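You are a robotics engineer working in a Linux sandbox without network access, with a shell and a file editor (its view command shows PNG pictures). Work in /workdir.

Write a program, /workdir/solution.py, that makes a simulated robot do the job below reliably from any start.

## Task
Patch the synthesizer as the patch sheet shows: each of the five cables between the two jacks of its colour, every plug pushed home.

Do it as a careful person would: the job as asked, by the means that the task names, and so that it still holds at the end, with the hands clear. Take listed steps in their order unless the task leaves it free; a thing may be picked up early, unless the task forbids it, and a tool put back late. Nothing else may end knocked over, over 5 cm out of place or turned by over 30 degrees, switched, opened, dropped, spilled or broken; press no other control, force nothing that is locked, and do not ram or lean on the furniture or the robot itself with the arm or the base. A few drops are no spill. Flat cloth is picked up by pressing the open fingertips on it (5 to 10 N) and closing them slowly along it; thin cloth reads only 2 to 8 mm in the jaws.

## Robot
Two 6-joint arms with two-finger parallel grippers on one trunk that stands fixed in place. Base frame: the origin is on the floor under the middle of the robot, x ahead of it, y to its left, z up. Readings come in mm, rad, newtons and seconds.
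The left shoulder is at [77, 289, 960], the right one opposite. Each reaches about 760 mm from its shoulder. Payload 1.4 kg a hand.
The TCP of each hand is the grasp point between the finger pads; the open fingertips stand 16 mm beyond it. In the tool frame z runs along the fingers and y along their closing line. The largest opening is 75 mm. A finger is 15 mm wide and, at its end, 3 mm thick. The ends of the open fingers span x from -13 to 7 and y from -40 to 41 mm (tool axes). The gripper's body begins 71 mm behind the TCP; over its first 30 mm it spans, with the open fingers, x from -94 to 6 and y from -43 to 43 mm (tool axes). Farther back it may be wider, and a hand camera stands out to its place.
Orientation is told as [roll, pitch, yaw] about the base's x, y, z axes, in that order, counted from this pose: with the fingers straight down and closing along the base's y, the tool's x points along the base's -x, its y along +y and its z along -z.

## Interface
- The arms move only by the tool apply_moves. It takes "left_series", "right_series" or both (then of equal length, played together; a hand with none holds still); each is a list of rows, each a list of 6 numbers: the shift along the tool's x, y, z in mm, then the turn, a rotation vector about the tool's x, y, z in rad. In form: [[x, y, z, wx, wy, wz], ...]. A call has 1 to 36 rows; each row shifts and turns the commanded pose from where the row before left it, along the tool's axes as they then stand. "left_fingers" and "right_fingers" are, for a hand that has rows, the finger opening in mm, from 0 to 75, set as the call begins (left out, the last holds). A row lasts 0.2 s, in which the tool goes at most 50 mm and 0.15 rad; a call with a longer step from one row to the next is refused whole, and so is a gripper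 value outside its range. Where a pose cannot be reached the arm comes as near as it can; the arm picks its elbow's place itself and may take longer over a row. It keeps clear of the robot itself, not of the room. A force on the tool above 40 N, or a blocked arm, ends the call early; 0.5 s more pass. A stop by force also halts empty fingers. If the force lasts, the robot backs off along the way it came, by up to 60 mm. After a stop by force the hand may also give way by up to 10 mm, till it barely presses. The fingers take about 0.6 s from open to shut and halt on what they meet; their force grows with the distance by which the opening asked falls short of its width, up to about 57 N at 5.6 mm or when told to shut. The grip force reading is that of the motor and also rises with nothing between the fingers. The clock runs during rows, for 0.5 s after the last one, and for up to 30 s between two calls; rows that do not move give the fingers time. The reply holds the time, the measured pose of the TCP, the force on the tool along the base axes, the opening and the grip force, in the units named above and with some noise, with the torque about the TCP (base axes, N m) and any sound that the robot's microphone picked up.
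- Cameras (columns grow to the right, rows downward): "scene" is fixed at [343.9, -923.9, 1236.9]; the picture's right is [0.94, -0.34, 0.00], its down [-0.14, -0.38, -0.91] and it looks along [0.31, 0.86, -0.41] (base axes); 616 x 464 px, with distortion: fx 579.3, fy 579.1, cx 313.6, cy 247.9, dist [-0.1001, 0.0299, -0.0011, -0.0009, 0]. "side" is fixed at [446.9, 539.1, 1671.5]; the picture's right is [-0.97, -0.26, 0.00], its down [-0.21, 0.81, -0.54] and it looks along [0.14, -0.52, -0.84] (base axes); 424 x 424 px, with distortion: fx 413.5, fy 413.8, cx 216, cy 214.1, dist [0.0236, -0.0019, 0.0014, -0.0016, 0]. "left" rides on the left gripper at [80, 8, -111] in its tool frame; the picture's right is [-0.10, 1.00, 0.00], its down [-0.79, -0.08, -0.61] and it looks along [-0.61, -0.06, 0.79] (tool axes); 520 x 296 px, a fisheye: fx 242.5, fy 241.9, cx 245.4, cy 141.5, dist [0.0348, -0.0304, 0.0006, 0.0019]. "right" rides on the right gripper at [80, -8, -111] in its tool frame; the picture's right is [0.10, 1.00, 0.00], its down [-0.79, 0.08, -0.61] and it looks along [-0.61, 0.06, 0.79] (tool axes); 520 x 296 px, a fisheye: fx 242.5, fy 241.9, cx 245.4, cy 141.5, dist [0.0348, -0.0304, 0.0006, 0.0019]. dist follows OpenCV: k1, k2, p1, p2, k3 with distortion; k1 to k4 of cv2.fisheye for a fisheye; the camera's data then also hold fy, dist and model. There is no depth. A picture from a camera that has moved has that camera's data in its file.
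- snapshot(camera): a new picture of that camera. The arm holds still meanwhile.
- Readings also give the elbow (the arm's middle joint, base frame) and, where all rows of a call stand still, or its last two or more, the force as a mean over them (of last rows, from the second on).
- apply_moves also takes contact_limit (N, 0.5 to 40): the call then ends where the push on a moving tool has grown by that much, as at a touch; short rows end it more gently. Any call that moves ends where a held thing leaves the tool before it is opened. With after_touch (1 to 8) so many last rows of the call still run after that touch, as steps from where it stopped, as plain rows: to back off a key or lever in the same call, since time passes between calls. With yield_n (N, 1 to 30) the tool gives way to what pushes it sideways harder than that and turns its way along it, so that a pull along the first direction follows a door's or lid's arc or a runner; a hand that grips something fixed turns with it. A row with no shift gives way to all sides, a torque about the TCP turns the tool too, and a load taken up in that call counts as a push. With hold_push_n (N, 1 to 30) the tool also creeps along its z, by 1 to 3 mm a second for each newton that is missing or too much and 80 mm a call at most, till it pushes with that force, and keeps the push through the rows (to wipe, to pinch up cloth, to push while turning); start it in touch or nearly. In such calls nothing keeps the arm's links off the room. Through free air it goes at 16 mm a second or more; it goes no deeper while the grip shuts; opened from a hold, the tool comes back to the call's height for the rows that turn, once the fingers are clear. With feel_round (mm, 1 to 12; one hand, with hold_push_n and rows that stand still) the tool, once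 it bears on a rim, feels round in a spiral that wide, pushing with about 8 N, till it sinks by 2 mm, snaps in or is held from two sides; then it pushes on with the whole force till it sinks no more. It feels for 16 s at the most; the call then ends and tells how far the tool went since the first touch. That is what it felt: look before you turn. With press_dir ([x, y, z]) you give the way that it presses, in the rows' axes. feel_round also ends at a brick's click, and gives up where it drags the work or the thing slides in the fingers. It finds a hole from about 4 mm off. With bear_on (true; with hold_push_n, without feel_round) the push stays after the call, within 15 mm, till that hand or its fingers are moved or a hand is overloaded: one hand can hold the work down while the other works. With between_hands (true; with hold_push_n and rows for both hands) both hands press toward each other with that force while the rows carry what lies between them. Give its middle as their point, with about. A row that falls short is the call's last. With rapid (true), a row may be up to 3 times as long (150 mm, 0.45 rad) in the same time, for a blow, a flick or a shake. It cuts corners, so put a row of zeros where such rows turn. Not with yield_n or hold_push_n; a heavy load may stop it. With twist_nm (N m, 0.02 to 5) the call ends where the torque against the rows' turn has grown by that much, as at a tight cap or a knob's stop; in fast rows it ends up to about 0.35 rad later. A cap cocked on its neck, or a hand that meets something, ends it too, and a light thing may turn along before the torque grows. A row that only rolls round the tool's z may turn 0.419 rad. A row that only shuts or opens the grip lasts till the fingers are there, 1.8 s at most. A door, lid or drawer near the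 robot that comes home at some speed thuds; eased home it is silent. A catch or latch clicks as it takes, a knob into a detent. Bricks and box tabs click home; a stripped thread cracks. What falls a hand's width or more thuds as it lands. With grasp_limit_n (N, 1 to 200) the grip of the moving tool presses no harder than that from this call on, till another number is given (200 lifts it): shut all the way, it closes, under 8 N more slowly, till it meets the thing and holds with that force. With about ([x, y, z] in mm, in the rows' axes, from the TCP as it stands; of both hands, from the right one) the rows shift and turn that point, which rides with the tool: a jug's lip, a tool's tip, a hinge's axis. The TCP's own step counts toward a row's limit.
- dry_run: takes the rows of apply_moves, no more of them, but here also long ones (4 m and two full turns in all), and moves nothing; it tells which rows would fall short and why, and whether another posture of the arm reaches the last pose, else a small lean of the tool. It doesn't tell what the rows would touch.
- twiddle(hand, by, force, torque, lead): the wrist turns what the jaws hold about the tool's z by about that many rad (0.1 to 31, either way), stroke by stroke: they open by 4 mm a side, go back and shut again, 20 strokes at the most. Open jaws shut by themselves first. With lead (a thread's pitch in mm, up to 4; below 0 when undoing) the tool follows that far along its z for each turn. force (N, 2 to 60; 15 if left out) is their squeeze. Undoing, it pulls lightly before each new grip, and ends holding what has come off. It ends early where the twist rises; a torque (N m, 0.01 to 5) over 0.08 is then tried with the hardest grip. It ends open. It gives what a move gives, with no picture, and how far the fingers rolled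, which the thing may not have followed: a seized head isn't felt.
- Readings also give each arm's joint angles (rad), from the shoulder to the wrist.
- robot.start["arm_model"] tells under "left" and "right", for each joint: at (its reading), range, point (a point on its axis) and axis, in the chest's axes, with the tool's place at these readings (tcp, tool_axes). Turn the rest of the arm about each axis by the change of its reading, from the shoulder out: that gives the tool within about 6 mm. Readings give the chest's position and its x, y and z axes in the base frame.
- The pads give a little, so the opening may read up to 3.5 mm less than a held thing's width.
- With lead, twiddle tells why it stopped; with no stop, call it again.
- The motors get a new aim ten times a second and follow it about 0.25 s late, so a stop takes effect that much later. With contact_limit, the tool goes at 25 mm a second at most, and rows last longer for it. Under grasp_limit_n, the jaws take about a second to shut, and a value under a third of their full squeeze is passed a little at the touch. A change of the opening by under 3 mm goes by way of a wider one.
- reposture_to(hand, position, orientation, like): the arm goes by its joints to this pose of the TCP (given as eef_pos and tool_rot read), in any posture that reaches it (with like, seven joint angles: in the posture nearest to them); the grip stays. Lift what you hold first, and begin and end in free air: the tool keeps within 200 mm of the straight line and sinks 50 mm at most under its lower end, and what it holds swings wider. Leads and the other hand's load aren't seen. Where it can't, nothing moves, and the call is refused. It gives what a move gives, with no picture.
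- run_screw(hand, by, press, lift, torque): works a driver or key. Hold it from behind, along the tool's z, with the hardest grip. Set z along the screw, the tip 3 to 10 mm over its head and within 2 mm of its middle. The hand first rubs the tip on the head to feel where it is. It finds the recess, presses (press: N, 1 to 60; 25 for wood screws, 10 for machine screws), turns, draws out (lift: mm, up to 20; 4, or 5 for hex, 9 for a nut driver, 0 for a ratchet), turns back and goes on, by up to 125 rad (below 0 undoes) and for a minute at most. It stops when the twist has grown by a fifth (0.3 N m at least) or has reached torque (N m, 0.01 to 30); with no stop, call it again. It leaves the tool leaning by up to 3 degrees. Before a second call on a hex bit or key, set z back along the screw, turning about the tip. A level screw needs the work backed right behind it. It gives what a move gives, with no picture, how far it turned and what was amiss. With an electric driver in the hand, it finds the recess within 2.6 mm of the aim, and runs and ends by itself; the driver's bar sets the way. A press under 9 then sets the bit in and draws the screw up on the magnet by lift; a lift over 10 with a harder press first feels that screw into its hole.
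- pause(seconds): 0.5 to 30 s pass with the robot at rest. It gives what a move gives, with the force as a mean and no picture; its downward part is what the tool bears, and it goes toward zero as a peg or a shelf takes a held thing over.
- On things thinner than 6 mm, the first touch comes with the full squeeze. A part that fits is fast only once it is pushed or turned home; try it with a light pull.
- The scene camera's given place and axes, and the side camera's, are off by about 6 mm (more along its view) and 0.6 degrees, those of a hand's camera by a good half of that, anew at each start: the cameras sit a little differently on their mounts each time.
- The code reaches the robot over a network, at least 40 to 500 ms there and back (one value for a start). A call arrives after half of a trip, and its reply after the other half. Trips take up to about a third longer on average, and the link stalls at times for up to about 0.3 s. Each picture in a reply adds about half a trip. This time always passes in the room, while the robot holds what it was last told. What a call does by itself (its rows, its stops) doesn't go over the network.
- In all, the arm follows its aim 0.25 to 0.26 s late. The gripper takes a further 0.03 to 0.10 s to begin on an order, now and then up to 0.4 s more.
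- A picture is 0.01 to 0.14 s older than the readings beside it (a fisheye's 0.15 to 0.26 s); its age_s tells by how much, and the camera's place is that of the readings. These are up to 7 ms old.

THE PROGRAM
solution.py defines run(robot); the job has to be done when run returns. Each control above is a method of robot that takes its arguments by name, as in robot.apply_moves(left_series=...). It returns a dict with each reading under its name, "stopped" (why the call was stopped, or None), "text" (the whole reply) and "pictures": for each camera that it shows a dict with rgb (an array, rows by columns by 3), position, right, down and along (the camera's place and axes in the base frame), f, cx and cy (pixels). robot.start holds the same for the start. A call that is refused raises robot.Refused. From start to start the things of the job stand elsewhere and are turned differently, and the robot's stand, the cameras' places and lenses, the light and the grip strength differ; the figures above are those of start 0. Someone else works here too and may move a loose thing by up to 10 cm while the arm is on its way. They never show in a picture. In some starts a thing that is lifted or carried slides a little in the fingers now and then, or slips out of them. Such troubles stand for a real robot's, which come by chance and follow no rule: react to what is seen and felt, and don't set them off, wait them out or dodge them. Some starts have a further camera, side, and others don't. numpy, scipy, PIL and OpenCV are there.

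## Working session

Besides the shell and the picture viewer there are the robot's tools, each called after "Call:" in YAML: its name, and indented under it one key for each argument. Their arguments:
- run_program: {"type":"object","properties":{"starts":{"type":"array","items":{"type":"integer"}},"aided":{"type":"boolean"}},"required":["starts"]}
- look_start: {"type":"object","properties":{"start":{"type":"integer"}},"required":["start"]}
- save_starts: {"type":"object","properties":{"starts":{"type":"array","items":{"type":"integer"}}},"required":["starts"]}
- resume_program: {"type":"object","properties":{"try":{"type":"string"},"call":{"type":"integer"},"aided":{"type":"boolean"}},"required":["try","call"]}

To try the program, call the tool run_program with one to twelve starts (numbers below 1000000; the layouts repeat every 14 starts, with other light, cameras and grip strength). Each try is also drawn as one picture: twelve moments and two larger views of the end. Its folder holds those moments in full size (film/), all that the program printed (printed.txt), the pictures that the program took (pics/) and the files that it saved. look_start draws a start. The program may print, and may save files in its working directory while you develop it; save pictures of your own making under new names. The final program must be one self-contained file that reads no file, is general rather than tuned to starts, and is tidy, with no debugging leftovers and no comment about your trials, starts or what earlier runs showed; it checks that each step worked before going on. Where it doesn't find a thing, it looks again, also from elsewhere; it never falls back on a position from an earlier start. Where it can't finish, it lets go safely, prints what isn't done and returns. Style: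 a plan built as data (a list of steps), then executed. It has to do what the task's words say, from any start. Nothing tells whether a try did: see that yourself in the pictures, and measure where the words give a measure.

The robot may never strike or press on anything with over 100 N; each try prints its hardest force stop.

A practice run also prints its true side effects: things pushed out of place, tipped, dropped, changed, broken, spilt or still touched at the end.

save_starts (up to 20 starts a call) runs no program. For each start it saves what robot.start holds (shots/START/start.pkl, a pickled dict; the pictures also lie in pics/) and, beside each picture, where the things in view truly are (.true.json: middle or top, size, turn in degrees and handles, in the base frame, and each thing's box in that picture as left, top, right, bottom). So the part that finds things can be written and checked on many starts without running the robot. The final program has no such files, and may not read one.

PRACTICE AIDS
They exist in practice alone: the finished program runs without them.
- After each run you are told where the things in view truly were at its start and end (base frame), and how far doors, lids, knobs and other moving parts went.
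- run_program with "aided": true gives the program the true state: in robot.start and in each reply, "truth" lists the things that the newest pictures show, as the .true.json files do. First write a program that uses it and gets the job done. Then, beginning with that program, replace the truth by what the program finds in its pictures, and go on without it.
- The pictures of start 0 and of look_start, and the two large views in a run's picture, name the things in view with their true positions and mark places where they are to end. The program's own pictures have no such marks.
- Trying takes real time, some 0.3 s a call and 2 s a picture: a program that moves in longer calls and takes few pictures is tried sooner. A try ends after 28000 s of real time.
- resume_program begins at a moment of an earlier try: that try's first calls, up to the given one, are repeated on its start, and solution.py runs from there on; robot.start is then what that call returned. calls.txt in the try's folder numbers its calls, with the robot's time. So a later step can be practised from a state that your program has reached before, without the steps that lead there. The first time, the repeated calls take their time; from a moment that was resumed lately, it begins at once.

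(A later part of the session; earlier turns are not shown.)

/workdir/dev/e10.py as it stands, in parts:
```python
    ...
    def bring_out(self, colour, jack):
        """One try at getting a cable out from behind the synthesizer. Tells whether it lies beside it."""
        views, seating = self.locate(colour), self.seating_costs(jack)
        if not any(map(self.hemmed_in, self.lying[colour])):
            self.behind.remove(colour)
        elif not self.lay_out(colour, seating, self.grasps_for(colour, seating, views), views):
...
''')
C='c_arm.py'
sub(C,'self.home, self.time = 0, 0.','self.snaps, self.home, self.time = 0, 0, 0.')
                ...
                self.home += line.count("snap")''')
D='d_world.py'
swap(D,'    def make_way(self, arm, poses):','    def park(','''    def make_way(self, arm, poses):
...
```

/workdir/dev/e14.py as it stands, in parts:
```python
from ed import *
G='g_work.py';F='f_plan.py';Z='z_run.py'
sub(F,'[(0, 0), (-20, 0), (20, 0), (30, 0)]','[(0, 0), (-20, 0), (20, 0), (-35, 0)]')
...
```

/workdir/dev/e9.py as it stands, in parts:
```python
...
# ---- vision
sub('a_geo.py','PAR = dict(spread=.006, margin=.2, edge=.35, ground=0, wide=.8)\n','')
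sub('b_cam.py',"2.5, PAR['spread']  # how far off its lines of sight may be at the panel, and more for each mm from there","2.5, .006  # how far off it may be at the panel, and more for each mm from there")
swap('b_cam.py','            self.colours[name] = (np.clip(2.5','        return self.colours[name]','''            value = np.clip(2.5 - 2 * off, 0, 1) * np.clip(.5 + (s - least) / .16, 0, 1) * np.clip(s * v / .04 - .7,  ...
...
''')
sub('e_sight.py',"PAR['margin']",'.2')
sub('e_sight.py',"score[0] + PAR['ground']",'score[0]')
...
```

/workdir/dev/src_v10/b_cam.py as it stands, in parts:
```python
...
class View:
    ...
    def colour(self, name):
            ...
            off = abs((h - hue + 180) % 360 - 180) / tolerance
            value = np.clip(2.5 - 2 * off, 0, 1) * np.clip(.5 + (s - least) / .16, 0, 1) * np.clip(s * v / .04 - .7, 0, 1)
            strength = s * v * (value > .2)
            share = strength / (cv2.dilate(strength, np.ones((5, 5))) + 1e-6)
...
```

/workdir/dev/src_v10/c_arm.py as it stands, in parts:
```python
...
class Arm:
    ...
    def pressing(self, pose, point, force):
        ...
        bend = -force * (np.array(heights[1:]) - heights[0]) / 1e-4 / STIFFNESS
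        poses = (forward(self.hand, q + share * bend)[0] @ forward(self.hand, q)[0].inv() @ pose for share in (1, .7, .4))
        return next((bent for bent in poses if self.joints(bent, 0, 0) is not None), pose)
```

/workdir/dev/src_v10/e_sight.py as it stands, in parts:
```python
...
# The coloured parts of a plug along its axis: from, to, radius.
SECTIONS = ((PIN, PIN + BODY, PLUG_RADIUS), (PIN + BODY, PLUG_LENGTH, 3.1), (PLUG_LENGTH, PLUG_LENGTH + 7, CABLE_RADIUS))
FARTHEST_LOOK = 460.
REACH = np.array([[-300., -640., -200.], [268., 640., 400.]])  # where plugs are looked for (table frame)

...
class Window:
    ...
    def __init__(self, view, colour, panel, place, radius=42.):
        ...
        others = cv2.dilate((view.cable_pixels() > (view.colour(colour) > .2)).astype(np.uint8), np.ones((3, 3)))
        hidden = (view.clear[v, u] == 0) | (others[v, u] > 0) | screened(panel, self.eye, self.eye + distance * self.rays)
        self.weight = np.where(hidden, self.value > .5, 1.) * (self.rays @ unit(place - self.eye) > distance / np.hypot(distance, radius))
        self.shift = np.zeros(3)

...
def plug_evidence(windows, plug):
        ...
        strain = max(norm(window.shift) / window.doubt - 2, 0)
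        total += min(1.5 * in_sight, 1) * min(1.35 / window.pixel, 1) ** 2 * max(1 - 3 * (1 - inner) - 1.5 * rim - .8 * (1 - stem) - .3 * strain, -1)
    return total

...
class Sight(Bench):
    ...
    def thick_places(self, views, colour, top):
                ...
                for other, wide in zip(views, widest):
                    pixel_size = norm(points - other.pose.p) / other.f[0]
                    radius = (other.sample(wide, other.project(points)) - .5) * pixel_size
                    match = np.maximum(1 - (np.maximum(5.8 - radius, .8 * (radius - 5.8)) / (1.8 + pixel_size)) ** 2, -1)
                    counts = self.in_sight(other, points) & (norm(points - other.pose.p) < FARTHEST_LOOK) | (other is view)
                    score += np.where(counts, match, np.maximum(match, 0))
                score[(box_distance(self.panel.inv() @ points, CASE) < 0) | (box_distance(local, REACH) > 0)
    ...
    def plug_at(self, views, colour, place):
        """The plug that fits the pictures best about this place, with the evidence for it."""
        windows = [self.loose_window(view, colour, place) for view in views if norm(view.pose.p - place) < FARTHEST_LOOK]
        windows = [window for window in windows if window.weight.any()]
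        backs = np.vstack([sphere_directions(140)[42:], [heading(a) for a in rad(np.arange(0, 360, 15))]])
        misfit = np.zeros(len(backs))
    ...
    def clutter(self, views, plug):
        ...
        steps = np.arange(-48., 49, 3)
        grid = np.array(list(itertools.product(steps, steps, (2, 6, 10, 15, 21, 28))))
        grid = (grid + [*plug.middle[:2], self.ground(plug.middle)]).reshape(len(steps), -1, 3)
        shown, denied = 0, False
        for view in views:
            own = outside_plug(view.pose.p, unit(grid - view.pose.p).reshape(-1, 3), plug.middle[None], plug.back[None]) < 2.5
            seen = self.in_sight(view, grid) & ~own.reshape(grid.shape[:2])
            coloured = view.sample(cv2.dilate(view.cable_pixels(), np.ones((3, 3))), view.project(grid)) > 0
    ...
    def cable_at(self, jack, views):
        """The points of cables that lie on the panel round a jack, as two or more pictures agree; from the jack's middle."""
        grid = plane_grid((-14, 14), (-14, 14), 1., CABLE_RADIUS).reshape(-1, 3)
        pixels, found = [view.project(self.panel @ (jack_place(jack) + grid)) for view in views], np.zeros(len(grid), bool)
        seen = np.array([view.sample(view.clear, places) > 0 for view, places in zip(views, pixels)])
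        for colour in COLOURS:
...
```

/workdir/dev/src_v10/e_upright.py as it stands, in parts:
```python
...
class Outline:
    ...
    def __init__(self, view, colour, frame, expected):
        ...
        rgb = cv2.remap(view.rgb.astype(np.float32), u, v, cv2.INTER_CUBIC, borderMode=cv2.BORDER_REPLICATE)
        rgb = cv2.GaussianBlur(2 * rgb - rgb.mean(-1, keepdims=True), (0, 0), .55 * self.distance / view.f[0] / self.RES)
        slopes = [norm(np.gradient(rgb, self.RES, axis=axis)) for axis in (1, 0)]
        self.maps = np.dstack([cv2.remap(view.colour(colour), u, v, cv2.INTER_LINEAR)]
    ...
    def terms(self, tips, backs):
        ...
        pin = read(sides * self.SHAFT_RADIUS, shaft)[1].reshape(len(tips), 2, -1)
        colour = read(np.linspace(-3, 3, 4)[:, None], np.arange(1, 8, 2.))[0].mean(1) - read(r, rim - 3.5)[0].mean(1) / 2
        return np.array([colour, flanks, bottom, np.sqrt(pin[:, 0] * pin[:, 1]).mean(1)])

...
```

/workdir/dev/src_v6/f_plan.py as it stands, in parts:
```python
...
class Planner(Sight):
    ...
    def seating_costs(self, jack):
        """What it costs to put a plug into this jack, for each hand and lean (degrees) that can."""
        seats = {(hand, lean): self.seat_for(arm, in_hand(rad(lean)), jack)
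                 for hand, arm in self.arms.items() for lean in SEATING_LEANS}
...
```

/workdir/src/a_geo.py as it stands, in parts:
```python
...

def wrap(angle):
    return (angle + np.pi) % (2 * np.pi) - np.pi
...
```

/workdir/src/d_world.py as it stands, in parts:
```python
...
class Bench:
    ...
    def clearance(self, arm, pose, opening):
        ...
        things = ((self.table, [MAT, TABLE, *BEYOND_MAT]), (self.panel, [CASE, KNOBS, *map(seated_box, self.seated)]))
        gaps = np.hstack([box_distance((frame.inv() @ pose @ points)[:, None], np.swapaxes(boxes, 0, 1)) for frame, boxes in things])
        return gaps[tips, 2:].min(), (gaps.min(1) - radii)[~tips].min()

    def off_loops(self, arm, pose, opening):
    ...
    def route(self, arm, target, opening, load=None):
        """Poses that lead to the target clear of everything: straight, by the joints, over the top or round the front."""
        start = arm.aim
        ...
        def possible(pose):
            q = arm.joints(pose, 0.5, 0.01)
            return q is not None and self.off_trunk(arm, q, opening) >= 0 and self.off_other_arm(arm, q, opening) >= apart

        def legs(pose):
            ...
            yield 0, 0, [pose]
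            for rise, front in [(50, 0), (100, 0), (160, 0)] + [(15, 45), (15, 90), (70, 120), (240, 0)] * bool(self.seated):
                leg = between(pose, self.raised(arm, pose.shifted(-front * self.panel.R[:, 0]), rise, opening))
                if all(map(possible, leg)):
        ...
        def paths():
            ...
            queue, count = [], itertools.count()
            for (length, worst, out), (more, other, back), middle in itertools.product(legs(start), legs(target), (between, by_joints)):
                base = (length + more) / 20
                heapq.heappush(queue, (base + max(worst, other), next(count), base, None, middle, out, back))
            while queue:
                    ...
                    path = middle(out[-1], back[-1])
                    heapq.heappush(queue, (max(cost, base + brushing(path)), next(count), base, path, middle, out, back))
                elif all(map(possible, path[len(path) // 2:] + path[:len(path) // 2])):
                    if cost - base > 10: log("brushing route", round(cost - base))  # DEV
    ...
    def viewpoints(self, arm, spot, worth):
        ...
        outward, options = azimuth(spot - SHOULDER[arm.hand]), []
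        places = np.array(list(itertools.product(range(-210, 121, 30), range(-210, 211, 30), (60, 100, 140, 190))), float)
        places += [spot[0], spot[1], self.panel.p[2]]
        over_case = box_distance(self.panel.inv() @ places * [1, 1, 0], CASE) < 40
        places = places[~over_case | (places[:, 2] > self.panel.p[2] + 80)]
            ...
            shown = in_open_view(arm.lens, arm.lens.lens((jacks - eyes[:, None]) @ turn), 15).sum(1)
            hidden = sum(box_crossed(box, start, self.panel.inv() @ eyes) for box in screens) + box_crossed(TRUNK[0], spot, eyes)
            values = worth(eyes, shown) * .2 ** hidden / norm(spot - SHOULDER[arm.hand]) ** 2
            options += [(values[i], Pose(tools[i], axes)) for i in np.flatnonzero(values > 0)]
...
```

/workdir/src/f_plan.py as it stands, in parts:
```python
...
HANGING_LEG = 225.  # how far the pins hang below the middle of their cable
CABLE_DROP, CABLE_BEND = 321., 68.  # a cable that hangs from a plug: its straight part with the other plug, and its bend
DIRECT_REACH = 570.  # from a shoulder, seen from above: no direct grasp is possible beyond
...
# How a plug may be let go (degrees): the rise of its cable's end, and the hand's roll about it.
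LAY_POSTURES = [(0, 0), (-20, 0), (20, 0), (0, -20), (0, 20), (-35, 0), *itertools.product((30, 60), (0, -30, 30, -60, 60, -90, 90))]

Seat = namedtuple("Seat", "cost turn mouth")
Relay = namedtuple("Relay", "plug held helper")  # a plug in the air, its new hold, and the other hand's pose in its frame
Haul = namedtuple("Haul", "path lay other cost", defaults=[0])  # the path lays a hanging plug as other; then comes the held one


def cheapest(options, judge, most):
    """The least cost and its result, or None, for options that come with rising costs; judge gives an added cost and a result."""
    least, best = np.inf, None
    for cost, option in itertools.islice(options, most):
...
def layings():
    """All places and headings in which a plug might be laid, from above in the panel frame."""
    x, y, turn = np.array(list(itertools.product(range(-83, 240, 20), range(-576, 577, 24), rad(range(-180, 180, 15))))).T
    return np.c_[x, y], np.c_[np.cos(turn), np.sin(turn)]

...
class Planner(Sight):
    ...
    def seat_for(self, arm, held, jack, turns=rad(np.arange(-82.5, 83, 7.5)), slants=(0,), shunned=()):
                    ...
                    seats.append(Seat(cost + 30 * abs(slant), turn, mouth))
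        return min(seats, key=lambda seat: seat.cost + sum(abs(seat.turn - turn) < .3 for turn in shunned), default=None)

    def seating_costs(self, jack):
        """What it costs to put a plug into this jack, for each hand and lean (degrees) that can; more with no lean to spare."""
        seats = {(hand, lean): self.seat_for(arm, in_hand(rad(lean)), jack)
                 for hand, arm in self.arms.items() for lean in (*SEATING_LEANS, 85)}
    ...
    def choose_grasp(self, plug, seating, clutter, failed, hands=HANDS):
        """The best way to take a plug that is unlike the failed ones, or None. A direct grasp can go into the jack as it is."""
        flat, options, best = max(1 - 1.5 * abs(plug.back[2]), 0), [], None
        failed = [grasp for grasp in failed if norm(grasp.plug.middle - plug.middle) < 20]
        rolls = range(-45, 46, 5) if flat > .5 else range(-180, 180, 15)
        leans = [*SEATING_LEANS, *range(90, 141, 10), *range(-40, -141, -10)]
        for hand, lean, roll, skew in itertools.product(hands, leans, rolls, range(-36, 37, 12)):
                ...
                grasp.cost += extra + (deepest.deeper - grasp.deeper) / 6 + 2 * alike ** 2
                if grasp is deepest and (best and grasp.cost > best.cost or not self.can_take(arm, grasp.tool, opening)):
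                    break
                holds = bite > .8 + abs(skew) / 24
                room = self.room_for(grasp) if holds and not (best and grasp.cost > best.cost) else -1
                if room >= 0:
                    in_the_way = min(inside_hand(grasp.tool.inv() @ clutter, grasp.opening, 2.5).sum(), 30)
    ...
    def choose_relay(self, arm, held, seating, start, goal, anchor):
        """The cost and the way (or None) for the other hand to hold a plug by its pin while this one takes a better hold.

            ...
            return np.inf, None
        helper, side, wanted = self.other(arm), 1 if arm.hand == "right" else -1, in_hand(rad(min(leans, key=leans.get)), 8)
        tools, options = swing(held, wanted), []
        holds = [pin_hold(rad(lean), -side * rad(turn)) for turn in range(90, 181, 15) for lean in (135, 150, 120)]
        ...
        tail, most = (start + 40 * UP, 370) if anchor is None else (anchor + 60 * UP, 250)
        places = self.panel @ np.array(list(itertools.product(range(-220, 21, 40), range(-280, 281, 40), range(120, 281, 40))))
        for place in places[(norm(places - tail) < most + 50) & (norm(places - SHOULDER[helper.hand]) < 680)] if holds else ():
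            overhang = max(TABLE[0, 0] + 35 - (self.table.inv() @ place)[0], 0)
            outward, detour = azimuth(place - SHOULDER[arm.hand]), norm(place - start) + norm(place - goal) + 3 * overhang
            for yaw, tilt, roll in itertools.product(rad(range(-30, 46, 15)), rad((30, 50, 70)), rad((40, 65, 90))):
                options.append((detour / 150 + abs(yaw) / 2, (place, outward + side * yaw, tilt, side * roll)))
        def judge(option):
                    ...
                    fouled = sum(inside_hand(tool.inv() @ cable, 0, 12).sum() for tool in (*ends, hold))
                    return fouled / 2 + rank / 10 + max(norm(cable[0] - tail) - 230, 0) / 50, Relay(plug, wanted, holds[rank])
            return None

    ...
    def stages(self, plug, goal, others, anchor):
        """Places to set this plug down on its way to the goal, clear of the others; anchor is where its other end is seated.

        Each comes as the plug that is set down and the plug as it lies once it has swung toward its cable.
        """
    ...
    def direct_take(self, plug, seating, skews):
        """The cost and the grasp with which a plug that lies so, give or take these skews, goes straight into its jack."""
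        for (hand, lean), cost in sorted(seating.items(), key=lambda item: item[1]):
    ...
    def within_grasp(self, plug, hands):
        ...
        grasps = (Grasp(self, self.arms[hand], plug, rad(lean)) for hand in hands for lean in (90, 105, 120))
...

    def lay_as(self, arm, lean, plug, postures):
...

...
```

```bash
cd /workdir && cp -r src dev/src_v10b && cd dev && cat > _e.py <<'EOF'
from ed import *
sub('b_cam.py','''            value = np.clip(2.5 - 2 * off, 0, 1) * np.clip(.5 + (s - least) / .16, 0, 1) * np.clip(s * v / .04 - .7, 0, 1)
''','''            value = (np.clip(2.5 - 2 * off, 0, 1) * np.clip(.5 + (s - least) / .16, 0, 1)
                     * np.clip(s * v / .04 - .7, 0, 1))
''')
sub('c_arm.py','''        poses = (forward(self.hand, q + share * bend)[0] @ forward(self.hand, q)[0].inv() @ pose for share in (1, .7, .4))
''','''        unbent = forward(self.hand, q)[0]
        poses = (forward(self.hand, q + share * bend)[0] @ unbent.inv() @ pose for share in (1, .7, .4))
''')
D='d_world.py'
sub(D,'''        gaps = np.hstack([box_distance((frame.inv() @ pose @ points)[:, None], np.swapaxes(boxes, 0, 1)) for frame, boxes in things])
''','''        gaps = np.hstack([box_distance((frame.inv() @ pose @ points)[:, None], np.swapaxes(boxes, 0, 1))
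                          for frame, boxes in things])
''')
sub(D,'Poses that lead to the target clear of everything: straight, by the joints, over the top or round the front.','Poses that lead to the target clear of everything: straight, by the joints, over the top or in front.')
sub(D,'''            return q is not None and self.off_trunk(arm, q, opening) >= 0 and self.off_other_arm(arm, q, opening) >= apart
''','''            return (q is not None and self.off_trunk(arm, q, opening) >= 0
                    and self.off_other_arm(arm, q, opening) >= apart)
''')
sub(D,'''            for rise, front in [(50, 0), (100, 0), (160, 0)] + [(15, 45), (15, 90), (70, 120), (240, 0)] * bool(self.seated):
''','''            round_the_cables = [(15, 45), (15, 90), (70, 120), (240, 0)] if self.seated else []
            for rise, front in [(50, 0), (100, 0), (160, 0)] + round_the_cables:
''')
sub(D,'''            for (length, worst, out), (more, other, back), middle in itertools.product(legs(start), legs(target), (between, by_joints)):
''','''            for (length, worst, out), (more, other, back), middle in itertools.product(
                    legs(start), legs(target), (between, by_joints)):
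''')
sub(D,'''                    heapq.heappush(queue, (max(cost, base + brushing(path)), next(count), base, path, middle, out, back))
''','''                    cost = max(cost, base + brushing(path))
                    heapq.heappush(queue, (cost, next(count), base, path, middle, out, back))
''')
sub(D,'''        places = np.array(list(itertools.product(range(-210, 121, 30), range(-210, 211, 30), (60, 100, 140, 190))), float)
        places += [spot[0], spot[1], self.panel.p[2]]
''','''        places = lattice(range(-210, 121, 30), range(-210, 211, 30), (60, 100, 140, 190)) + [*spot[:2], self.panel.p[2]]
''')
sub(D,'''            hidden = sum(box_crossed(box, start, self.panel.inv() @ eyes) for box in screens) + box_crossed(TRUNK[0], spot, eyes)
''','''            hidden = (sum(box_crossed(box, start, self.panel.inv() @ eyes) for box in screens)
                      + box_crossed(TRUNK[0], spot, eyes))
''')
sub('a_geo.py','''def wrap(angle):''','''def lattice(*axes):
    """The points that have any of these values along each axis."""
    return np.array(list(itertools.product(*axes)), float)


def wrap(angle):''')
S='e_sight.py'
sub(S,'''SECTIONS = ((PIN, PIN + BODY, PLUG_RADIUS), (PIN + BODY, PLUG_LENGTH, 3.1), (PLUG_LENGTH, PLUG_LENGTH + 7, CABLE_RADIUS))
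''','''SECTIONS = ((PIN, PIN + BODY, PLUG_RADIUS), (PIN + BODY, PLUG_LENGTH, 3.1),
            (PLUG_LENGTH, PLUG_LENGTH + 7, CABLE_RADIUS))
''')
sub(S,'''        hidden = (view.clear[v, u] == 0) | (others[v, u] > 0) | screened(panel, self.eye, self.eye + distance * self.rays)
        self.weight = np.where(hidden, self.value > .5, 1.) * (self.rays @ unit(place - self.eye) > distance / np.hypot(distance, radius))
''','''        behind = screened(panel, self.eye, self.eye + distance * self.rays)
        hidden = (view.clear[v, u] == 0) | (others[v, u] > 0) | behind
        inside = self.rays @ unit(place - self.eye) > distance / np.hypot(distance, radius)
        self.weight = np.where(hidden, self.value > .5, 1.) * inside
''')
sub(S,'''        total += min(1.5 * in_sight, 1) * min(1.35 / window.pixel, 1) ** 2 * max(1 - 3 * (1 - inner) - 1.5 * rim - .8 * (1 - stem) - .3 * strain, -1)
''','''        match = max(1 - 3 * (1 - inner) - 1.5 * rim - .8 * (1 - stem) - .3 * strain, -1)
        total += min(1.5 * in_sight, 1) * min(1.35 / window.pixel, 1) ** 2 * match
''')
sub(S,'''                    pixel_size = norm(points - other.pose.p) / other.f[0]
                    radius = (other.sample(wide, other.project(points)) - .5) * pixel_size
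                    match = np.maximum(1 - (np.maximum(5.8 - radius, .8 * (radius - 5.8)) / (1.8 + pixel_size)) ** 2, -1)
                    counts = self.in_sight(other, points) & (norm(points - other.pose.p) < FARTHEST_LOOK) | (other is view)
''','''                    distance = norm(points - other.pose.p)
                    pixel_size = distance / other.f[0]
                    excess = (other.sample(wide, other.project(points)) - .5) * pixel_size - 5.8
                    match = np.maximum(1 - (np.maximum(-excess, .8 * excess) / (1.8 + pixel_size)) ** 2, -1)
                    counts = self.in_sight(other, points) & (distance < FARTHEST_LOOK) | (other is view)
''')
sub(S,'''        windows = [self.loose_window(view, colour, place) for view in views if norm(view.pose.p - place) < FARTHEST_LOOK]
''','''        windows = [self.loose_window(view, colour, place)
                   for view in views if norm(view.pose.p - place) < FARTHEST_LOOK]
''')
sub(S,'''        grid = np.array(list(itertools.product(steps, steps, (2, 6, 10, 15, 21, 28))))
''','''        grid = lattice(steps, steps, (2, 6, 10, 15, 21, 28))
''')
sub(S,'''            own = outside_plug(view.pose.p, unit(grid - view.pose.p).reshape(-1, 3), plug.middle[None], plug.back[None]) < 2.5
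''','''            rays = unit(grid - view.pose.p).reshape(-1, 3)
            own = outside_plug(view.pose.p, rays, plug.middle[None], plug.back[None]) < 2.5
''')
sub(S,"The points of cables that lie on the panel round a jack, as two or more pictures agree; from the jack's middle.","The points, from a jack's middle, of cables that lie round it, as two or more pictures agree.")
sub(S,'''        pixels, found = [view.project(self.panel @ (jack_place(jack) + grid)) for view in views], np.zeros(len(grid), bool)
''','''        pixels = [view.project(self.panel @ (jack_place(jack) + grid)) for view in views]
        found = np.zeros(len(grid), bool)
''')
U='e_upright.py'
sub(U,'''        rgb = cv2.GaussianBlur(2 * rgb - rgb.mean(-1, keepdims=True), (0, 0), .55 * self.distance / view.f[0] / self.RES)
''','''        blur = .55 * self.distance / view.f[0] / self.RES
        rgb = cv2.GaussianBlur(2 * rgb - rgb.mean(-1, keepdims=True), (0, 0), blur)
''')
sub(U,'''        colour = read(np.linspace(-3, 3, 4)[:, None], np.arange(1, 8, 2.))[0].mean(1) - read(r, rim - 3.5)[0].mean(1) / 2
''','''        colour = (read(np.linspace(-3, 3, 4)[:, None], np.arange(1, 8, 2.))[0].mean(1)
                  - read(r, rim - 3.5)[0].mean(1) / 2)
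''')
P='f_plan.py'
sub(P,"# a cable that hangs from a plug: its straight part with the other plug, and its bend","# of a cable that hangs from a plug: the straight part with its plug, and the bend")
sub(P,'''LAY_POSTURES = [(0, 0), (-20, 0), (20, 0), (0, -20), (0, 20), (-35, 0), *itertools.product((30, 60), (0, -30, 30, -60, 60, -90, 90))]
''','''LAY_POSTURES = [(0, 0), (-20, 0), (20, 0), (0, -20), (0, 20), (-35, 0),
                *itertools.product((30, 60), (0, -30, 30, -60, 60, -90, 90))]
''')
sub(P,'''Relay = namedtuple("Relay", "plug held helper")  # a plug in the air, its new hold, and the other hand's pose in its frame
Haul = namedtuple("Haul", "path lay other cost", defaults=[0])  # the path lays a hanging plug as other; then comes the held one
''','''# A plug in the air, its new hold, and the other hand's pose in the plug's frame.
Relay = namedtuple("Relay", "plug held helper")
# The path lays the hanging plug of a cable down as other; then the held plug is laid as lay says.
Haul = namedtuple("Haul", "path lay other cost", defaults=[0])
''')
sub(P,'''    """The least cost and its result, or None, for options that come with rising costs; judge gives an added cost and a result."""
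''','''    """The least cost and its result (or None) among options that come with rising costs.

    judge(option) gives an added cost and a result, or None.
    """
''')
sub(P,'''    x, y, turn = np.array(list(itertools.product(range(-83, 240, 20), range(-576, 577, 24), rad(range(-180, 180, 15))))).T
''','''    x, y, turn = lattice(range(-83, 240, 20), range(-576, 577, 24), rad(range(-180, 180, 15))).T
''')
sub(P,'''        return min(seats, key=lambda seat: seat.cost + sum(abs(seat.turn - turn) < .3 for turn in shunned), default=None)
''','''        return min(seats, default=None,
                   key=lambda seat: seat.cost + sum(abs(seat.turn - turn) < .3 for turn in shunned))
''')
sub(P,'''        """What it costs to put a plug into this jack, for each hand and lean (degrees) that can; more with no lean to spare."""
''','''        """What it costs to put a plug into this jack, for each hand and lean (degrees) that can."""
''')
sub(P,'''        """The best way to take a plug that is unlike the failed ones, or None. A direct grasp can go into the jack as it is."""
''','''        """The best way to take a plug that is unlike the failed ones, or None.

        With a direct grasp the plug can go into its jack as it is held.
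        """
''')
sub(P,'''                if grasp is deepest and (best and grasp.cost > best.cost or not self.can_take(arm, grasp.tool, opening)):
                    break
                holds = bite > .8 + abs(skew) / 24
                room = self.room_for(grasp) if holds and not (best and grasp.cost > best.cost) else -1
''','''                beaten = best and grasp.cost > best.cost
                if grasp is deepest and (beaten or not self.can_take(arm, grasp.tool, opening)):
                    break
                holds = bite > .8 + abs(skew) / 24
                room = self.room_for(grasp) if holds and not beaten else -1
''')
sub(P,'''The cost and the way (or None) for the other hand to hold a plug by its pin while this one takes a better hold.''','''The cost and the way (or None) for the other hand to hold a plug's pin while this one takes a better hold.''')
sub(P,'''        helper, side, wanted = self.other(arm), 1 if arm.hand == "right" else -1, in_hand(rad(min(leans, key=leans.get)), 8)
''','''        helper, side = self.other(arm), 1 if arm.hand == "right" else -1
        wanted = in_hand(rad(min(leans, key=leans.get)), 8)
''')
sub(P,'''        places = self.panel @ np.array(list(itertools.product(range(-220, 21, 40), range(-280, 281, 40), range(120, 281, 40))))
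        for place in places[(norm(places - tail) < most + 50) & (norm(places - SHOULDER[helper.hand]) < 680)] if holds else ():
            overhang = max(TABLE[0, 0] + 35 - (self.table.inv() @ place)[0], 0)
            outward, detour = azimuth(place - SHOULDER[arm.hand]), norm(place - start) + norm(place - goal) + 3 * overhang
''','''        places = self.panel @ lattice(range(-220, 21, 40), range(-280, 281, 40), range(120, 281, 40))
        places = places[(norm(places - tail) < most + 50) & (norm(places - SHOULDER[helper.hand]) < 680)]
        for place in places if holds else ():
            overhang = max(TABLE[0, 0] + 35 - (self.table.inv() @ place)[0], 0)
            outward = azimuth(place - SHOULDER[arm.hand])
            detour = norm(place - start) + norm(place - goal) + 3 * overhang
''')
sub(P,'''                    return fouled / 2 + rank / 10 + max(norm(cable[0] - tail) - 230, 0) / 50, Relay(plug, wanted, holds[rank])
''','''                    stretch = max(norm(cable[0] - tail) - 230, 0)
                    return fouled / 2 + rank / 10 + stretch / 50, Relay(plug, wanted, holds[rank])
''')
sub(P,'''Places to set this plug down on its way to the goal, clear of the others; anchor is where its other end is seated.

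        Each comes as the plug that is set down and the plug as it lies once it has swung toward its cable.''','''Places to set this plug down on its way to the goal, clear of the others.

        anchor is where its other end is seated. Each place comes as the plug that is set down and the plug as it
        lies once it has swung toward its cable.''')
sub(P,'The cost and the grasp with which a plug that lies so, give or take these skews, goes straight into its jack.','The cost and the grasp that take a plug that lies so, give or take these skews, straight to its jack.')
sub(P,'''        return any(self.room_for(grasp, 15) > 12 and self.off_loops(grasp.arm, grasp.tool, WIDE) > -5 for grasp in grasps)
''','''        return any(self.room_for(grasp, 15) > 12 and self.off_loops(grasp.arm, grasp.tool, WIDE) > -5
                   for grasp in grasps)
''')
sub(P,'''            lift = max(MIDDLE * np.sin(rise) + PIN_RADIUS, (MIDDLE - PLUG_LENGTH) * np.sin(rise) + 3, PLUG_RADIUS) - PLUG_RADIUS
''','''            on_pin, on_stem = MIDDLE * np.sin(rise) + PIN_RADIUS, (MIDDLE - PLUG_LENGTH) * np.sin(rise) + 3
            lift = max(on_pin, on_stem, PLUG_RADIUS) - PLUG_RADIUS
''')
sub(P,'The cost and the grasp (or None) in which to lay down a plug that is held with this lean, for a better grasp.','The cost and the grasp (or None) in which to lay down a plug held with this lean, for a better grasp.')
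sub(P,'''        """Places to lay a cable out in a U, as a plug midway between its two; its way to the goal should miss what is staying."""
''','''        """Places to lay a cable out in a U, each as a plug midway between its two.

        They keep clear of the others, and the way from there to the goal should miss what is staying.
        """
''')
sub(P,'''        course = np.array([middles + ahead * backs + side * aside for ahead in (-24, 20, 60, 100, 140, 170) for side in (-1, 1)])
''','''        course = np.array([middles + ahead * backs + side * aside
                           for ahead in (-24, 20, 60, 100, 140, 170) for side in (-1, 1)])
''')
sub(P,'''        clear = np.where(on_panel & also, panel_is_free & (from_case.max(0) < 0) & (course[..., 0].max(0) < KNOBS[0, 0]),
                         (from_case.min(0) > 15) & (box_distance(self.on_table(course), FREE).max(0) < 0)
                         & (abs(middles[:, 1]) > CASE[1, 1] + LANE))
''','''        fits_on_panel = panel_is_free & (from_case.max(0) < 0) & (course[..., 0].max(0) < KNOBS[0, 0])
        fits_beside = ((from_case.min(0) > 15) & (box_distance(self.on_table(course), FREE).max(0) < 0)
                       & (abs(middles[:, 1]) > CASE[1, 1] + LANE))
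        clear = np.where(on_panel & also, fits_on_panel, fits_beside)
''')
sub(P,'''        costs += 10 * (nearness(np.linspace(middles, np.tile(goal, (len(middles), 1)), 20), self.from_above(staying)) < 25)
''','''        ways = np.linspace(middles, np.tile(goal, (len(middles), 1)), 20)
        costs += 10 * (nearness(ways, self.from_above(staying)) < 25)
''')
sub(P,"Poses, turned little from this one, in which the pin at the far end of the held plug's cable hangs at these points.","Poses, turned little from this one, in which the held cable's other pin hangs at these points.")
sub(P,'''            for turn, more in itertools.product(rad([90, -90, 75, -75, 60, -60, 45, -45]), (0, .2, .4)) if plugs else ():
''','''            turns = rad([90, -90, 75, -75, 60, -60, 45, -45]) if plugs else ()
            for turn, more in itertools.product(turns, (0, .2, .4)):
''')
sub(P,'''                path = [tips_at(first + ahead * lane.back + (HANGING_LEG - ahead) * UP, axes) for ahead in range(-20, 190, 25)]
''','''                path = [tips_at(first + ahead * lane.back + (HANGING_LEG - ahead) * UP, axes)
                        for ahead in range(-20, 190, 25)]
''')
sub(P,'''                if (all(self.can_take(arm, pose, WIDE) and min(self.clearance(arm, pose, WIDE)) > 12 for pose in path[::-1])
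                        and Touch(self, arm, path[-1], WIDE).hover()):
''','''                free = all(self.can_take(arm, pose, WIDE) and min(self.clearance(arm, pose, WIDE)) > 12
                           for pose in path[::-1])
                if free and Touch(self, arm, path[-1], WIDE).hover():
''')
G='g_work.py'
sub(G,'''AIM = np.array([-.7, .5, 0])  # where the pin is set down: from the jack's middle away from the hand, and toward the other arm
''','''AIM = np.array([-.7, .5, 0])  # where the pin is set down, from the jack's middle: away from the hand, toward the other
''')
sub(G,'''        earlier = [view for view in views if self.in_sight(view, spot[None])[0] and norm(view.pose.p - spot) < FARTHEST_LOOK]
''','''        earlier = [view for view in views
                   if self.in_sight(view, spot[None])[0] and norm(view.pose.p - spot) < FARTHEST_LOOK]
''')
sub(G,'''            return differs(eyes, spot, earlier) * steepness * (1 + np.minimum(jacks, 6) / 8) / np.maximum(norm(eyes - spot), 230)
''','''            distance = np.maximum(norm(eyes - spot), 230)
            return differs(eyes, spot, earlier) * steepness * (1 + np.minimum(jacks, 6) / 8) / distance
''')
sub(G,'''            poses = [self.panel @ Pose([x, y, z], tool_axes(rad(yaw), rad(tilt))) for x, z, yaw, tilt in itertools.product(
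                (40, -40, -120), (130, 200), range(-60, 61, 10), (45, 60, 75))]
            poses = [pose for pose in poses if self.can_take(arm, pose, 12, 10, .1) and min(self.clearance(arm, pose, 12)) > 40]
            poses.sort(key=lambda pose: -in_open_view(arm.lens, arm.lens.project(self.table @ SHEET, pose @ arm.camera), 8).sum())
''','''            poses = [self.panel @ Pose([x, y, z], tool_axes(rad(yaw), rad(tilt))) for x, z, yaw, tilt in postures]
            poses = [pose for pose in poses
                     if self.can_take(arm, pose, 12, 10, .1) and min(self.clearance(arm, pose, 12)) > 40]
            poses.sort(key=lambda pose: -in_open_view(arm.lens, arm.lens.project(sheet, pose @ arm.camera), 8).sum())
''')
sub(G,'''        yield from map(self.picture, self.fixed)
''','''        yield from map(self.picture, self.fixed)
        sheet, postures = self.table @ SHEET, lattice((40, -40, -120), (130, 200), range(-60, 61, 10), (45, 60, 75))
''')
sub(G,"Take the held plug to a pose over a place; over the top of the standing cables if its own has to span the panel.","Take the held plug to a pose over a place; over the standing cables if its own has to span the panel.")
sub(G,'''        if anchor is not None and self.ground(place) > self.mat and norm(anchor - place) > 2 * PITCH < norm(target.p - arm.pose.p):
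''','''        spans = anchor is not None and self.ground(place) > self.mat and norm(anchor - place) > 2 * PITCH
        if spans and norm(target.p - arm.pose.p) > 2 * PITCH:
''')
sub(G,'''                arm.grip(next((wide for wide in (52, 40, 30) if not hands_clash(arm.hand, tool, wide, relay.helper, 3)), NARROW))
''','''                widths = (wide for wide in (52, 40, 30) if not hands_clash(arm.hand, tool, wide, relay.helper, 3))
                arm.grip(next(widths, NARROW))
''')
sub(G,'''One try at getting a cable out from behind the synthesizer; the bare panel may serve to pass it from hand to hand.

        Tells whether it lies beside the synthesizer, or has to wait for room there.''','''One try at getting a cable out from behind the synthesizer.

        The bare panel may serve to pass it from hand to hand. Tells whether it lies beside the synthesizer, or has to
        wait for room there.''')
sub(G,'''                if not self.lay_out(colour, seating, views, all(self.ground(plug.middle) <= self.mat for plug in self.lying[colour])):
''','''                panel_too = all(self.ground(plug.middle) <= self.mat for plug in self.lying[colour])
                if not self.lay_out(colour, seating, views, panel_too):
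''')
sub(G,'''        grasps = filter(None, [self.choose_grasp(plug, seating, self.clutter(views, plug), failed) for plug in self.lying[colour]])
        way = min((self.way_from(grasp, colour, jack, seating) for grasp in grasps), default=Way(np.inf),
''','''        grasps = [self.choose_grasp(plug, seating, self.clutter(views, plug), failed) for plug in self.lying[colour]]
        way = min((self.way_from(grasp, colour, jack, seating) for grasp in grasps if grasp), default=Way(np.inf),
''')
sub(G,'''        awkward = hopeless or way.cost > 28 or way.grasp.bite < SURE_BITE or any(map(self.lies_behind, self.lying[colour]))
''','''        awkward = (hopeless or way.cost > 28 or way.grasp.bite < SURE_BITE
                   or any(map(self.lies_behind, self.lying[colour])))
''')
sub(G,'''Find how the plug sits in the hand, from two looks of the other that differ from the shunned. Gives the outlines.

        The plug is lifted over the cables if it does not show at first.''','''Find how the plug sits in the hand, from two looks of the other hand that differ from the shunned views.

        The plug is lifted over the cables if it does not show at first. Gives the outlines.''')
sub(G,"The command for the held pin to stand so far over the panel; or, below 0, to press on it or sink into a jack.","The command for the held pin to stand so far over the panel; below 0, to press on it or sink into a jack.")
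sub(G,'''        ways += [[self.touching(tool.shifted(radius * heading(turn)), -5) for turn in rad(range(0, 390, 24))] for radius in RUBS]
''','''        ways += [[self.touching(tool.shifted(radius * heading(turn)), -5) for turn in rad(range(0, 390, 24))]
                 for radius in RUBS]
''')
sub(G,"Lift the held plug high and bring it down from before or behind this pose, so that its cable falls differently.","Lift the held plug high and bring it down before or behind this pose, so that its cable falls anew.")
sub(G,"How far the plug in a jack stands from home; one that seems to stand out is looked at again. Adds to the views.","How far the plug in a jack stands from home, by these views and more if it seems to stand out.")
sub(G,"One try at getting a plug of this colour home in this jack. Tells whether it is; else the cable may lie better.","One try at getting a plug of this colour home in this jack. Tells whether it is.")
sub(G,"Take those plugs as no longer home that were heard to pop or are seen to stand out. Tells whether all is well.","Take plugs as no longer home that were heard to pop or are seen to stand out. Tells whether all is well.")
sub(G,'''        loose = [jack for i, jack in enumerate(ranked) if i < popped or 4 < gaps[jack] < MISSING and self.doubted[jack] < 2]
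''','''        loose = [jack for i, jack in enumerate(ranked)
                 if i < popped or 4 < gaps[jack] < MISSING and self.doubted[jack] < 2]
''')
sub(G,'''            for axes in (rot((outward - azimuth(arm.pose.p - SHOULDER[arm.hand])) * UP) @ arm.pose.R, tool_axes(outward, .3)):
''','''            turn = outward - azimuth(arm.pose.p - SHOULDER[arm.hand])
            for axes in (rot(turn * UP) @ arm.pose.R, tool_axes(outward, .3)):
''')
sub(G,"self.table @ np.array(list(itertools.product((-30, 20, 70), (-300, -240, 240, 300), [40])))","self.table @ lattice((-30, 20, 70), (-300, -240, 240, 300), [40])")
sub(G,"arm.pose @ np.array(list(itertools.product(range(-4, 9, 2), range(-6, 7, 2), range(14, 24, 2))))","arm.pose @ lattice(range(-4, 9, 2), range(-6, 7, 2), range(14, 24, 2))")
EOF
python _e.py && cd .. && for f in src/*.py; do awk -v f=$f '!/# DEV$/ && length($0)>120 {print f":"NR": "$0}' $f; done; python dev/build.py final && python dev/lint.py; cat dev/ck.py; sed -n 1,80p dev/truth.py
```

```text
unused local z in finger_corners 159
unused local thick in finger_corners 159
unused local rng in register 384
unused local camera in misfit 552
unused local shift in misfit 552
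unused local way in box_crossed 683
unused local points in clearance 872
unused local radii in off_loops 880
unused local local in off_loops 880
unused local tools in viewpoints 1008
unused local disc in read_drawing 1119
unused local pixels in read_drawing 1119
unused local half in __init__ 1187
unused local stride in __init__ 1187
unused local colour in cable_at 1389
unused local across in behind_cables 1479
unused local pixels in behind_cables 1479
unused local width in hands_clash 1601
unused local fall in hang_over 1951
unused local pitch in choose_drag 2018
unused local axes in choose_drag 2018
unused local upright in choose_drag 2018
unused local axes in judge 2049
unused local y in sheet_views 2130
unused local trim in drag 2403
unused local tool in sweep 2558
unused local side in sweep 2558
unused local trim in sweep 2558
unused local radius in enter 2593
unused local popped in review 2852
unused local views in review 2852
unused local side in cable_order 2967
unused globals ['run']
unused defs ['run']
sig? norm 50
sig? inv 1252
sig? add 2842
sig? norm 46
sig? inv 561
sig? inv 561
long lines 0
from show import *
import lib
os.makedirs('/tmp/mock',exist_ok=True);_cwd=os.getcwd();os.chdir('/tmp/mock')
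exec(open('/workdir/dev/devhooks.py').read()+open('/workdir/dev/truth.py').read(),lib.__dict__)
os.chdir(_cwd)
lib.log=lambda *a:print('  ',*a)
np.set_printoptions(precision=1,suppress=True,linewidth=170)
class Dummy:
    Refused=RuntimeError
    def dry_run(s,**k): return dict(text='')
def ck(run,n):
    run=glob.glob('/workdir/runs/'+run)[0]
    b,order,tries=lib.restore(Dummy(),f'{run}/ck_{n}.pkl');return b,run
def plug_in_panel(b,p,head,rise):
    return Plug(b.panel@p,b.panel.R@(heading(rad(head))*np.cos(rad(rise))+UP*np.sin(rad(rise))))

def truths(name):
    return [t for t in _TRUTH.get('last') or [] if t['name']==name]
def true_panel(b):
    t=truths('desk synthesizer')
    if t: _TRUTH['panel']=(np.array(t[0]['centre'])+[0,0,18.5],t[0]['yaw']+90)
    if 'panel' not in _TRUTH: return None
    return Pose(_TRUTH['panel'][0],rot([0,0,rad(_TRUTH['panel'][1])]))@Pose([-2,0,0])
def true_plugs_now(b,colour):
    P=true_panel(b)
    if P is None: return []
    F=b.panel@P.inv();out=[]
    for t in truths(colour+' patch plug'):
        a,k=rad(t['yaw']+90),rad(t['tilt']);back=F.R@(heading(a)*np.sin(k)+UP*np.cos(k))
        out.append((Plug(F@np.array(t['centre'],float)+2*back,back),t))
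    return out
def show(b,p):
    return f"{b.panel.inv()@p.middle} head {np.degrees(azimuth(p.back@b.panel.R)):.0f} rise {np.degrees(np.arcsin(p.back[2])):.0f}"
def check_lying(b,colour,plugs):
    log('LYING',colour,[show(b,p)+f' ev {p.evidence:.1f}' for p in plugs],'TRUE',[show(b,p) for p,t in true_plugs_now(b,colour)])
def check_hand(b,arm,colour,held,snap=True):
    if not _TRUTH.get('last'): return
    if snap: b.picture(arm.hand)
    for p,t in true_plugs_now(b,colour):
        if norm(p.middle-arm.pose.p)<35:
            a=p.back@arm.pose.R;log('   INHAND tip',arm.pose.inv()@p.tip,'model',held.p,'lean',round(np.degrees(np.arctan2(-a[0],-a[2])),1),'ERR',p.tip-arm.pose@held.p)
def check_seat(b,jack,colour):
    for p,t in true_plugs_now(b,colour):
        if norm(p.tip-b.panel@jack_place(jack))<20: log('   TRUE gap',t['centre'][2]-806,'tilt',t['tilt'])
def film(b,arm=None):
    if _TRUTH.get('last'):
        b.picture(b.fixed[0])
        if arm: b.picture(arm.hand)
class _P(pickle.Pickler):
    def persistent_id(s,o):
        if isinstance(o,Spy): return 'robot'
        if isinstance(o,type) and globals().get(o.__name__) is o and o.__name__ in ('Patcher','Arm','Pose','View','Face','Plug','Step','Grasp','Touch','Ear'): return o.__name__
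class _U(pickle.Unpickler):
    def persistent_load(s,n): return s.robot if n=='robot' else globals()[n]
def checkpoint(b,tries):
    order=b.order
    n=b.robot.n;index=sum(tries.values());log('CHECKPOINT',n,index)
    _P(open(f'ck_{n}.pkl','wb')).dump((b,order,tries,dict(_TRUTH)))
    if index>=_STOP[0] or _TRUTH.get('t',0)>_STOP[1]: log('CUT');raise Done()
class Done(BaseException): pass
_STOP=[999,1900]
def restore(robot,path):
    u=_U(open(path,'rb'));u.robot=robot;b,order,tries,t=u.load();_TRUTH.update(t)
    b.__dict__.setdefault("staged",{c:[] for c in COLOURS});b.__dict__.setdefault("table",b.panel);b.__dict__.setdefault("failed",{c:[] for c in COLOURS});b.__dict__.setdefault("suspects",set())
    robot.n=int(path.split('_')[-1][:-4])
    return b,order,tries
def told(b,g):
    return f"{g.arm.hand} at {b.panel.inv()@g.plug.middle} heading {np.degrees(azimuth(g.plug.back@b.panel.R)):.0f} rise {np.degrees(np.arcsin(g.plug.back[2])):.0f} roll {np.degrees(g.roll):.0f} lean {np.degrees(g.lean):.0f} room {b.room_for(g):.0f}"
```

```bash
cd /workdir && cat dev/lib.py | head -20; cat dev/show.py | head -30; cat dev/devhooks.py; ls runs/028_start3018 | head -30; cat dev/t5.py | head -30
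```

```text
import glob,pickle,time,sys,json
for _f in sorted(glob.glob('/workdir/src/[a-y]_*.py')): exec(compile(open(_f).read(),_f,'exec'))
from mont import mont
np.set_printoptions(precision=2,suppress=True,linewidth=170)
def toolpose(s,h): return Pose(s[h+'_eef_pos'],Rotation.from_euler('xyz',s[h+'_tool_rot']).as_matrix()@DOWN_POSE)
from lib import *
import os
def lastrun(st=None):
    return sorted(glob.glob('/workdir/runs/*'+(f'_start{st}' if st is not None else '')),key=os.path.getmtime)[-1]
def load(run,n):
    d=pickle.load(open(f'{run}/v/{n:03d}.pkl','rb'))
    v=View(d['name'],dict(rgb=d['rgb'],position=d['given'][0],right=d['given'][1][:,0],down=d['given'][1][:,1],along=d['given'][1][:,2],f=d['f'][0],fy=d['f'][1],cx=d['c'][0],cy=d['c'][1],dist=d['k'][:5],model='fisheye' if d['fisheye'] else 'radial'))
    v.pose=Pose(*d['pose']);v.clear=np.unpackbits(d['clear'])[:v.clear.size].reshape(v.clear.shape);v.d=d
    return v
def pic(v,n=''):
    im=v.rgb[...,::-1].copy()
    if v.fisheye: im=im[::-1,::-1].copy()
    cv2.putText(im,f'{n} {v.name}',(3,14),0,.5,(0,255,255));return im
if __name__=='__main__':
    run=sys.argv[1] if sys.argv[1].startswith('/') else (lastrun() if sys.argv[1]=='-' else sorted(glob.glob('/workdir/runs/'+sys.argv[1]+'*'))[-1])
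    mont([pic(load(run,int(n)),n) for n in sys.argv[4:]],int(sys.argv[2]),float(sys.argv[3]))
import pickle, time, os
np.set_printoptions(precision=1, suppress=True, linewidth=200)
_LOGF = open('log.txt', 'a')
def log(*a):
    print(*a, file=_LOGF, flush=True)
_N = [0]
_TRUTH = {}
def dump(view, bench):
    _N[0] += 1
    os.makedirs('v', exist_ok=True)
    d = dict(name=view.name, rgb=view.rgb, f=view.f, c=view.c, k=view.k, fisheye=view.fisheye, pose=(view.pose.p, view.pose.R), given=(view.given.p, view.given.R), clear=np.packbits(view.clear),
             panel=bench.panel and (bench.panel.p, bench.panel.R), seated=dict(bench.seated), truth=_TRUTH.get('last'),
             arms={h: dict(q=a.q, reading=(a.reading.p, a.reading.R), errors=a.errors, opening=a.opening, pose=(a.pose.p, a.pose.R), camera=(a.camera.p, a.camera.R)) for h, a in bench.arms.items()})
    pickle.dump(d, open(f'v/{_N[0]:03d}.pkl', 'wb'))
    if bench.face.learnt and not bench.seated: pickle.dump(bench.face.__dict__, open('v/face.pkl', 'wb'))
    log(f'[pic {_N[0]} {view.name}]')
class Spy:
    def __init__(s, robot): s.r = robot; s.start = robot.start; s.Refused = robot.Refused; s.n = 0
    def __getattr__(s, k):
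        f = getattr(s.r, k)
        def g(**kw):
            r = f(**kw); s.n += 1; _TRUTH['t'] = r.get('t') or _TRUTH.get('t', 0)
            if k == 'snapshot': _TRUTH['last'] = r.get('truth')
            extra = [l for l in r.get('text', '').split('\n') if not any(l.startswith(x) for x in ('t:', 'left_', 'right_', 'chest', 'taken', 'left joints', 'right joints'))]
            extra = [l for l in extra if not l.startswith(('every row', 'stops so far'))]
            if extra: log('   TEXT', extra)
            return r
        return g
calls.txt
ck_105.pkl
ck_169.pkl
ck_274.pkl
ck_335.pkl
ck_367.pkl
ck_479.pkl
ck_548.pkl
ck_596.pkl
ck_64.pkl
ck_656.pkl
ck_715.pkl
ck_783.pkl
ck_883.pkl
ck_930.pkl
film
film.png
log.txt
pics
printed.txt
solution.py
v
from ck import *
import time
for lean in (60,70,80):
    h=in_hand(rad(lean)); print(lib.bite_of(h), lib.bite_of(h@Pose([-6,0,0])), lib.bite_of(in_hand(rad(lean),9.)))
for run in sorted(glob.glob('/workdir/runs/027_*')):
    name=os.path.basename(run)
    n=min(int(p.split('_')[-1][:-4]) for p in glob.glob(f'{run}/ck_*'))
    b,_=ck(name,n)
    pts=b.strewn['purple']; ends=[p.middle for p in b.lying['purple']]
    fe=lib.cdist(pts,ends).min(1); off=max(fe.max(),150)-fe
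    others=b.litter(set(lib.COLOURS)-{'purple'})
    print(name,int(name[-4:])%14,'apex',b.panel.inv()@pts[fe.argmax()],'shift',b.arms['left'].shift,b.arms['right'].shift)
    t=time.time(); d=b.choose_drag(pts,off,others); print('   ',bool(d),round(time.time()-t,1))
```

```bash
cd /workdir/dev && sed -i "s#glob.glob('/workdir/src/\[a-y\]_\*.py')#glob.glob(__import__('os').environ.get('SRC','/workdir/src')+'/[a-y]_*.py')#" lib.py && sed -i 's/b.__dict__.setdefault("suspects",set())/b.__dict__.setdefault("suspects",set());b.__dict__.setdefault("blind",0)/; s/_STOP=\[999,1900\]/_STOP=[999,2600]/' truth.py && cat > t7.py <<'EOF'
from ck import *
def P(*a): print(*a)
b,run=ck('028_start3018',64)
views=[load(run,n) for n in range(13,19)]
for v in views: v.doubt=.8
for c in ('purple','red'):
    pl=b.loose_plugs(views,c); P(c,[p.middle for p in pl],[round(p.evidence,4) for p in pl])
    jack=b.patch[c][0]; seating=b.seating_costs(jack); P(sorted(seating.items())[:4])
    for p in b.lying[c]:
        cl=b.clutter(views,p); P(len(cl))
        g=b.choose_grasp(p,seating,cl,[]); P(g and (g.tool.p,round(g.cost,4)))
        if g:
            w=b.way_from(g,c,jack,seating); P(round(w.cost,4), w.relay and w.relay.plug.p)
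            more,lay=b.choose_lay(g.arm,g.lean,seating,b.stages_for(c,jack,g.plug)); P(round(more,4),lay and lay.tool.p)
            h=b.choose_haul(g.arm,g.held,seating,b.lanes_for(c,True)); P(h and (round(h.cost,4),h.path[0].p))
    pts,tg=b.cable_on_mat(views,c,1)
    if len(pts):
        fe=lib.cdist(pts,[p.middle for p in b.lying[c]]).min(1); off=max(fe.max(),150)-fe
        pi=b.choose_pinch(pts,tg,off,b.litter(set(lib.COLOURS)-{c})); P(pi and pi.tool.p)
        if pi:
            ln=b.choose_lane(pi,seating,b.lanes_for(c,True)); P(ln and ln[1][0].p)
b,run=ck('028_start3018',715)
for arm in b.arms.values():
    for v,pose in lib.itertools.islice(b.viewpoints(arm,b.panel@[0,0,10.],lambda e,j:j/lib.norm(e-b.panel.p)),2):
        r=b.route(arm,pose,12); P(v,pose.p,r and len(r), arm.pressing(pose,[0,0,16],10).p)
P(len(b.cable_at(('IN',2),views)))
o=lib.Outline(views[0],'red',b.panel,lib.Pose([0,0,0])); P(o.terms(np.array([[0,0,0.]]),np.array([[0,0,1.]])).ravel()*100)
EOF
(SRC=/workdir/dev/src_v10 python t7.py > /tmp/a.txt 2>&1 &  python t7.py > /tmp/b.txt 2>&1; wait); diff /tmp/a.txt /tmp/b.txt && echo same; wc -l /tmp/a.txt; tail -20 /tmp/b.txt
```

```text
same
71 /tmp/a.txt
       cheapest 4.7
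   relay left at [-82.7  49.4 117.6] back [-0.2  1.  -0.1] to 60 helper lean 135 turn 165 q [-22.   5. 162. -62.  37. -88.] [ 15.  30. 117.   2. -72. -41.] [ 36.  71.  66. -51.  66. 103.] cost 4.7 of 5
12.3757 [439.6 193.9 915.2]
       cheapest 10.8
   stage left at [-63.  312.  -45.5] heading 15 rise 0 roll 0 lean 140 room 29 cost 10.8
10.837 [638.8 367.2 760.9]
       cheapest 9.3
   haul left at [12.  48.  15.6] heading -90 rise -35 roll 0 lean 140 room 31 other [-58.  48.] cost 9.3
(np.float64(9.3235), array([ 455.4,  243.8, 1285.7]))
   pinch left at [104.9 310.3 -51.5] tilt 52 yaw -12 cost 5.0 room 6
[747.5 251.3 760.6]
       cheapest 8.1
   lane [array([-58.,  48.]), array([12., 48.])] heading -90 yaw -44
[ 507.2  190.4 1057.1]
1.9537303826593297e-07 [404.3 190.8 897.5] 6 [377.9 199.7 876.3]
1.9529216834336802e-07 [374.3 160.8 897.5] 7 [347.8 172.9 875.4]
1.1830326897205353e-07 [254.3 100.8 857.5] 21 [255.9 103.3 850.3]
1.1750643917087013e-07 [284.3 100.8 857.5] 21 [285.8 103.4 850. ]
0
[ 0.   0.   0.  21.2]
```

```bash
cd /workdir && cp -r src dev/src_v11 && python dev/build.py dev && grep -n "_STOP=" solution.py && python -c "
import ast;ast.parse(open('solution.py').read())" && df -h /workdir | tail -1
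```

```text
3189:_STOP=[999,2600]
/dev/vda        252G   17G   65G  20% /
```

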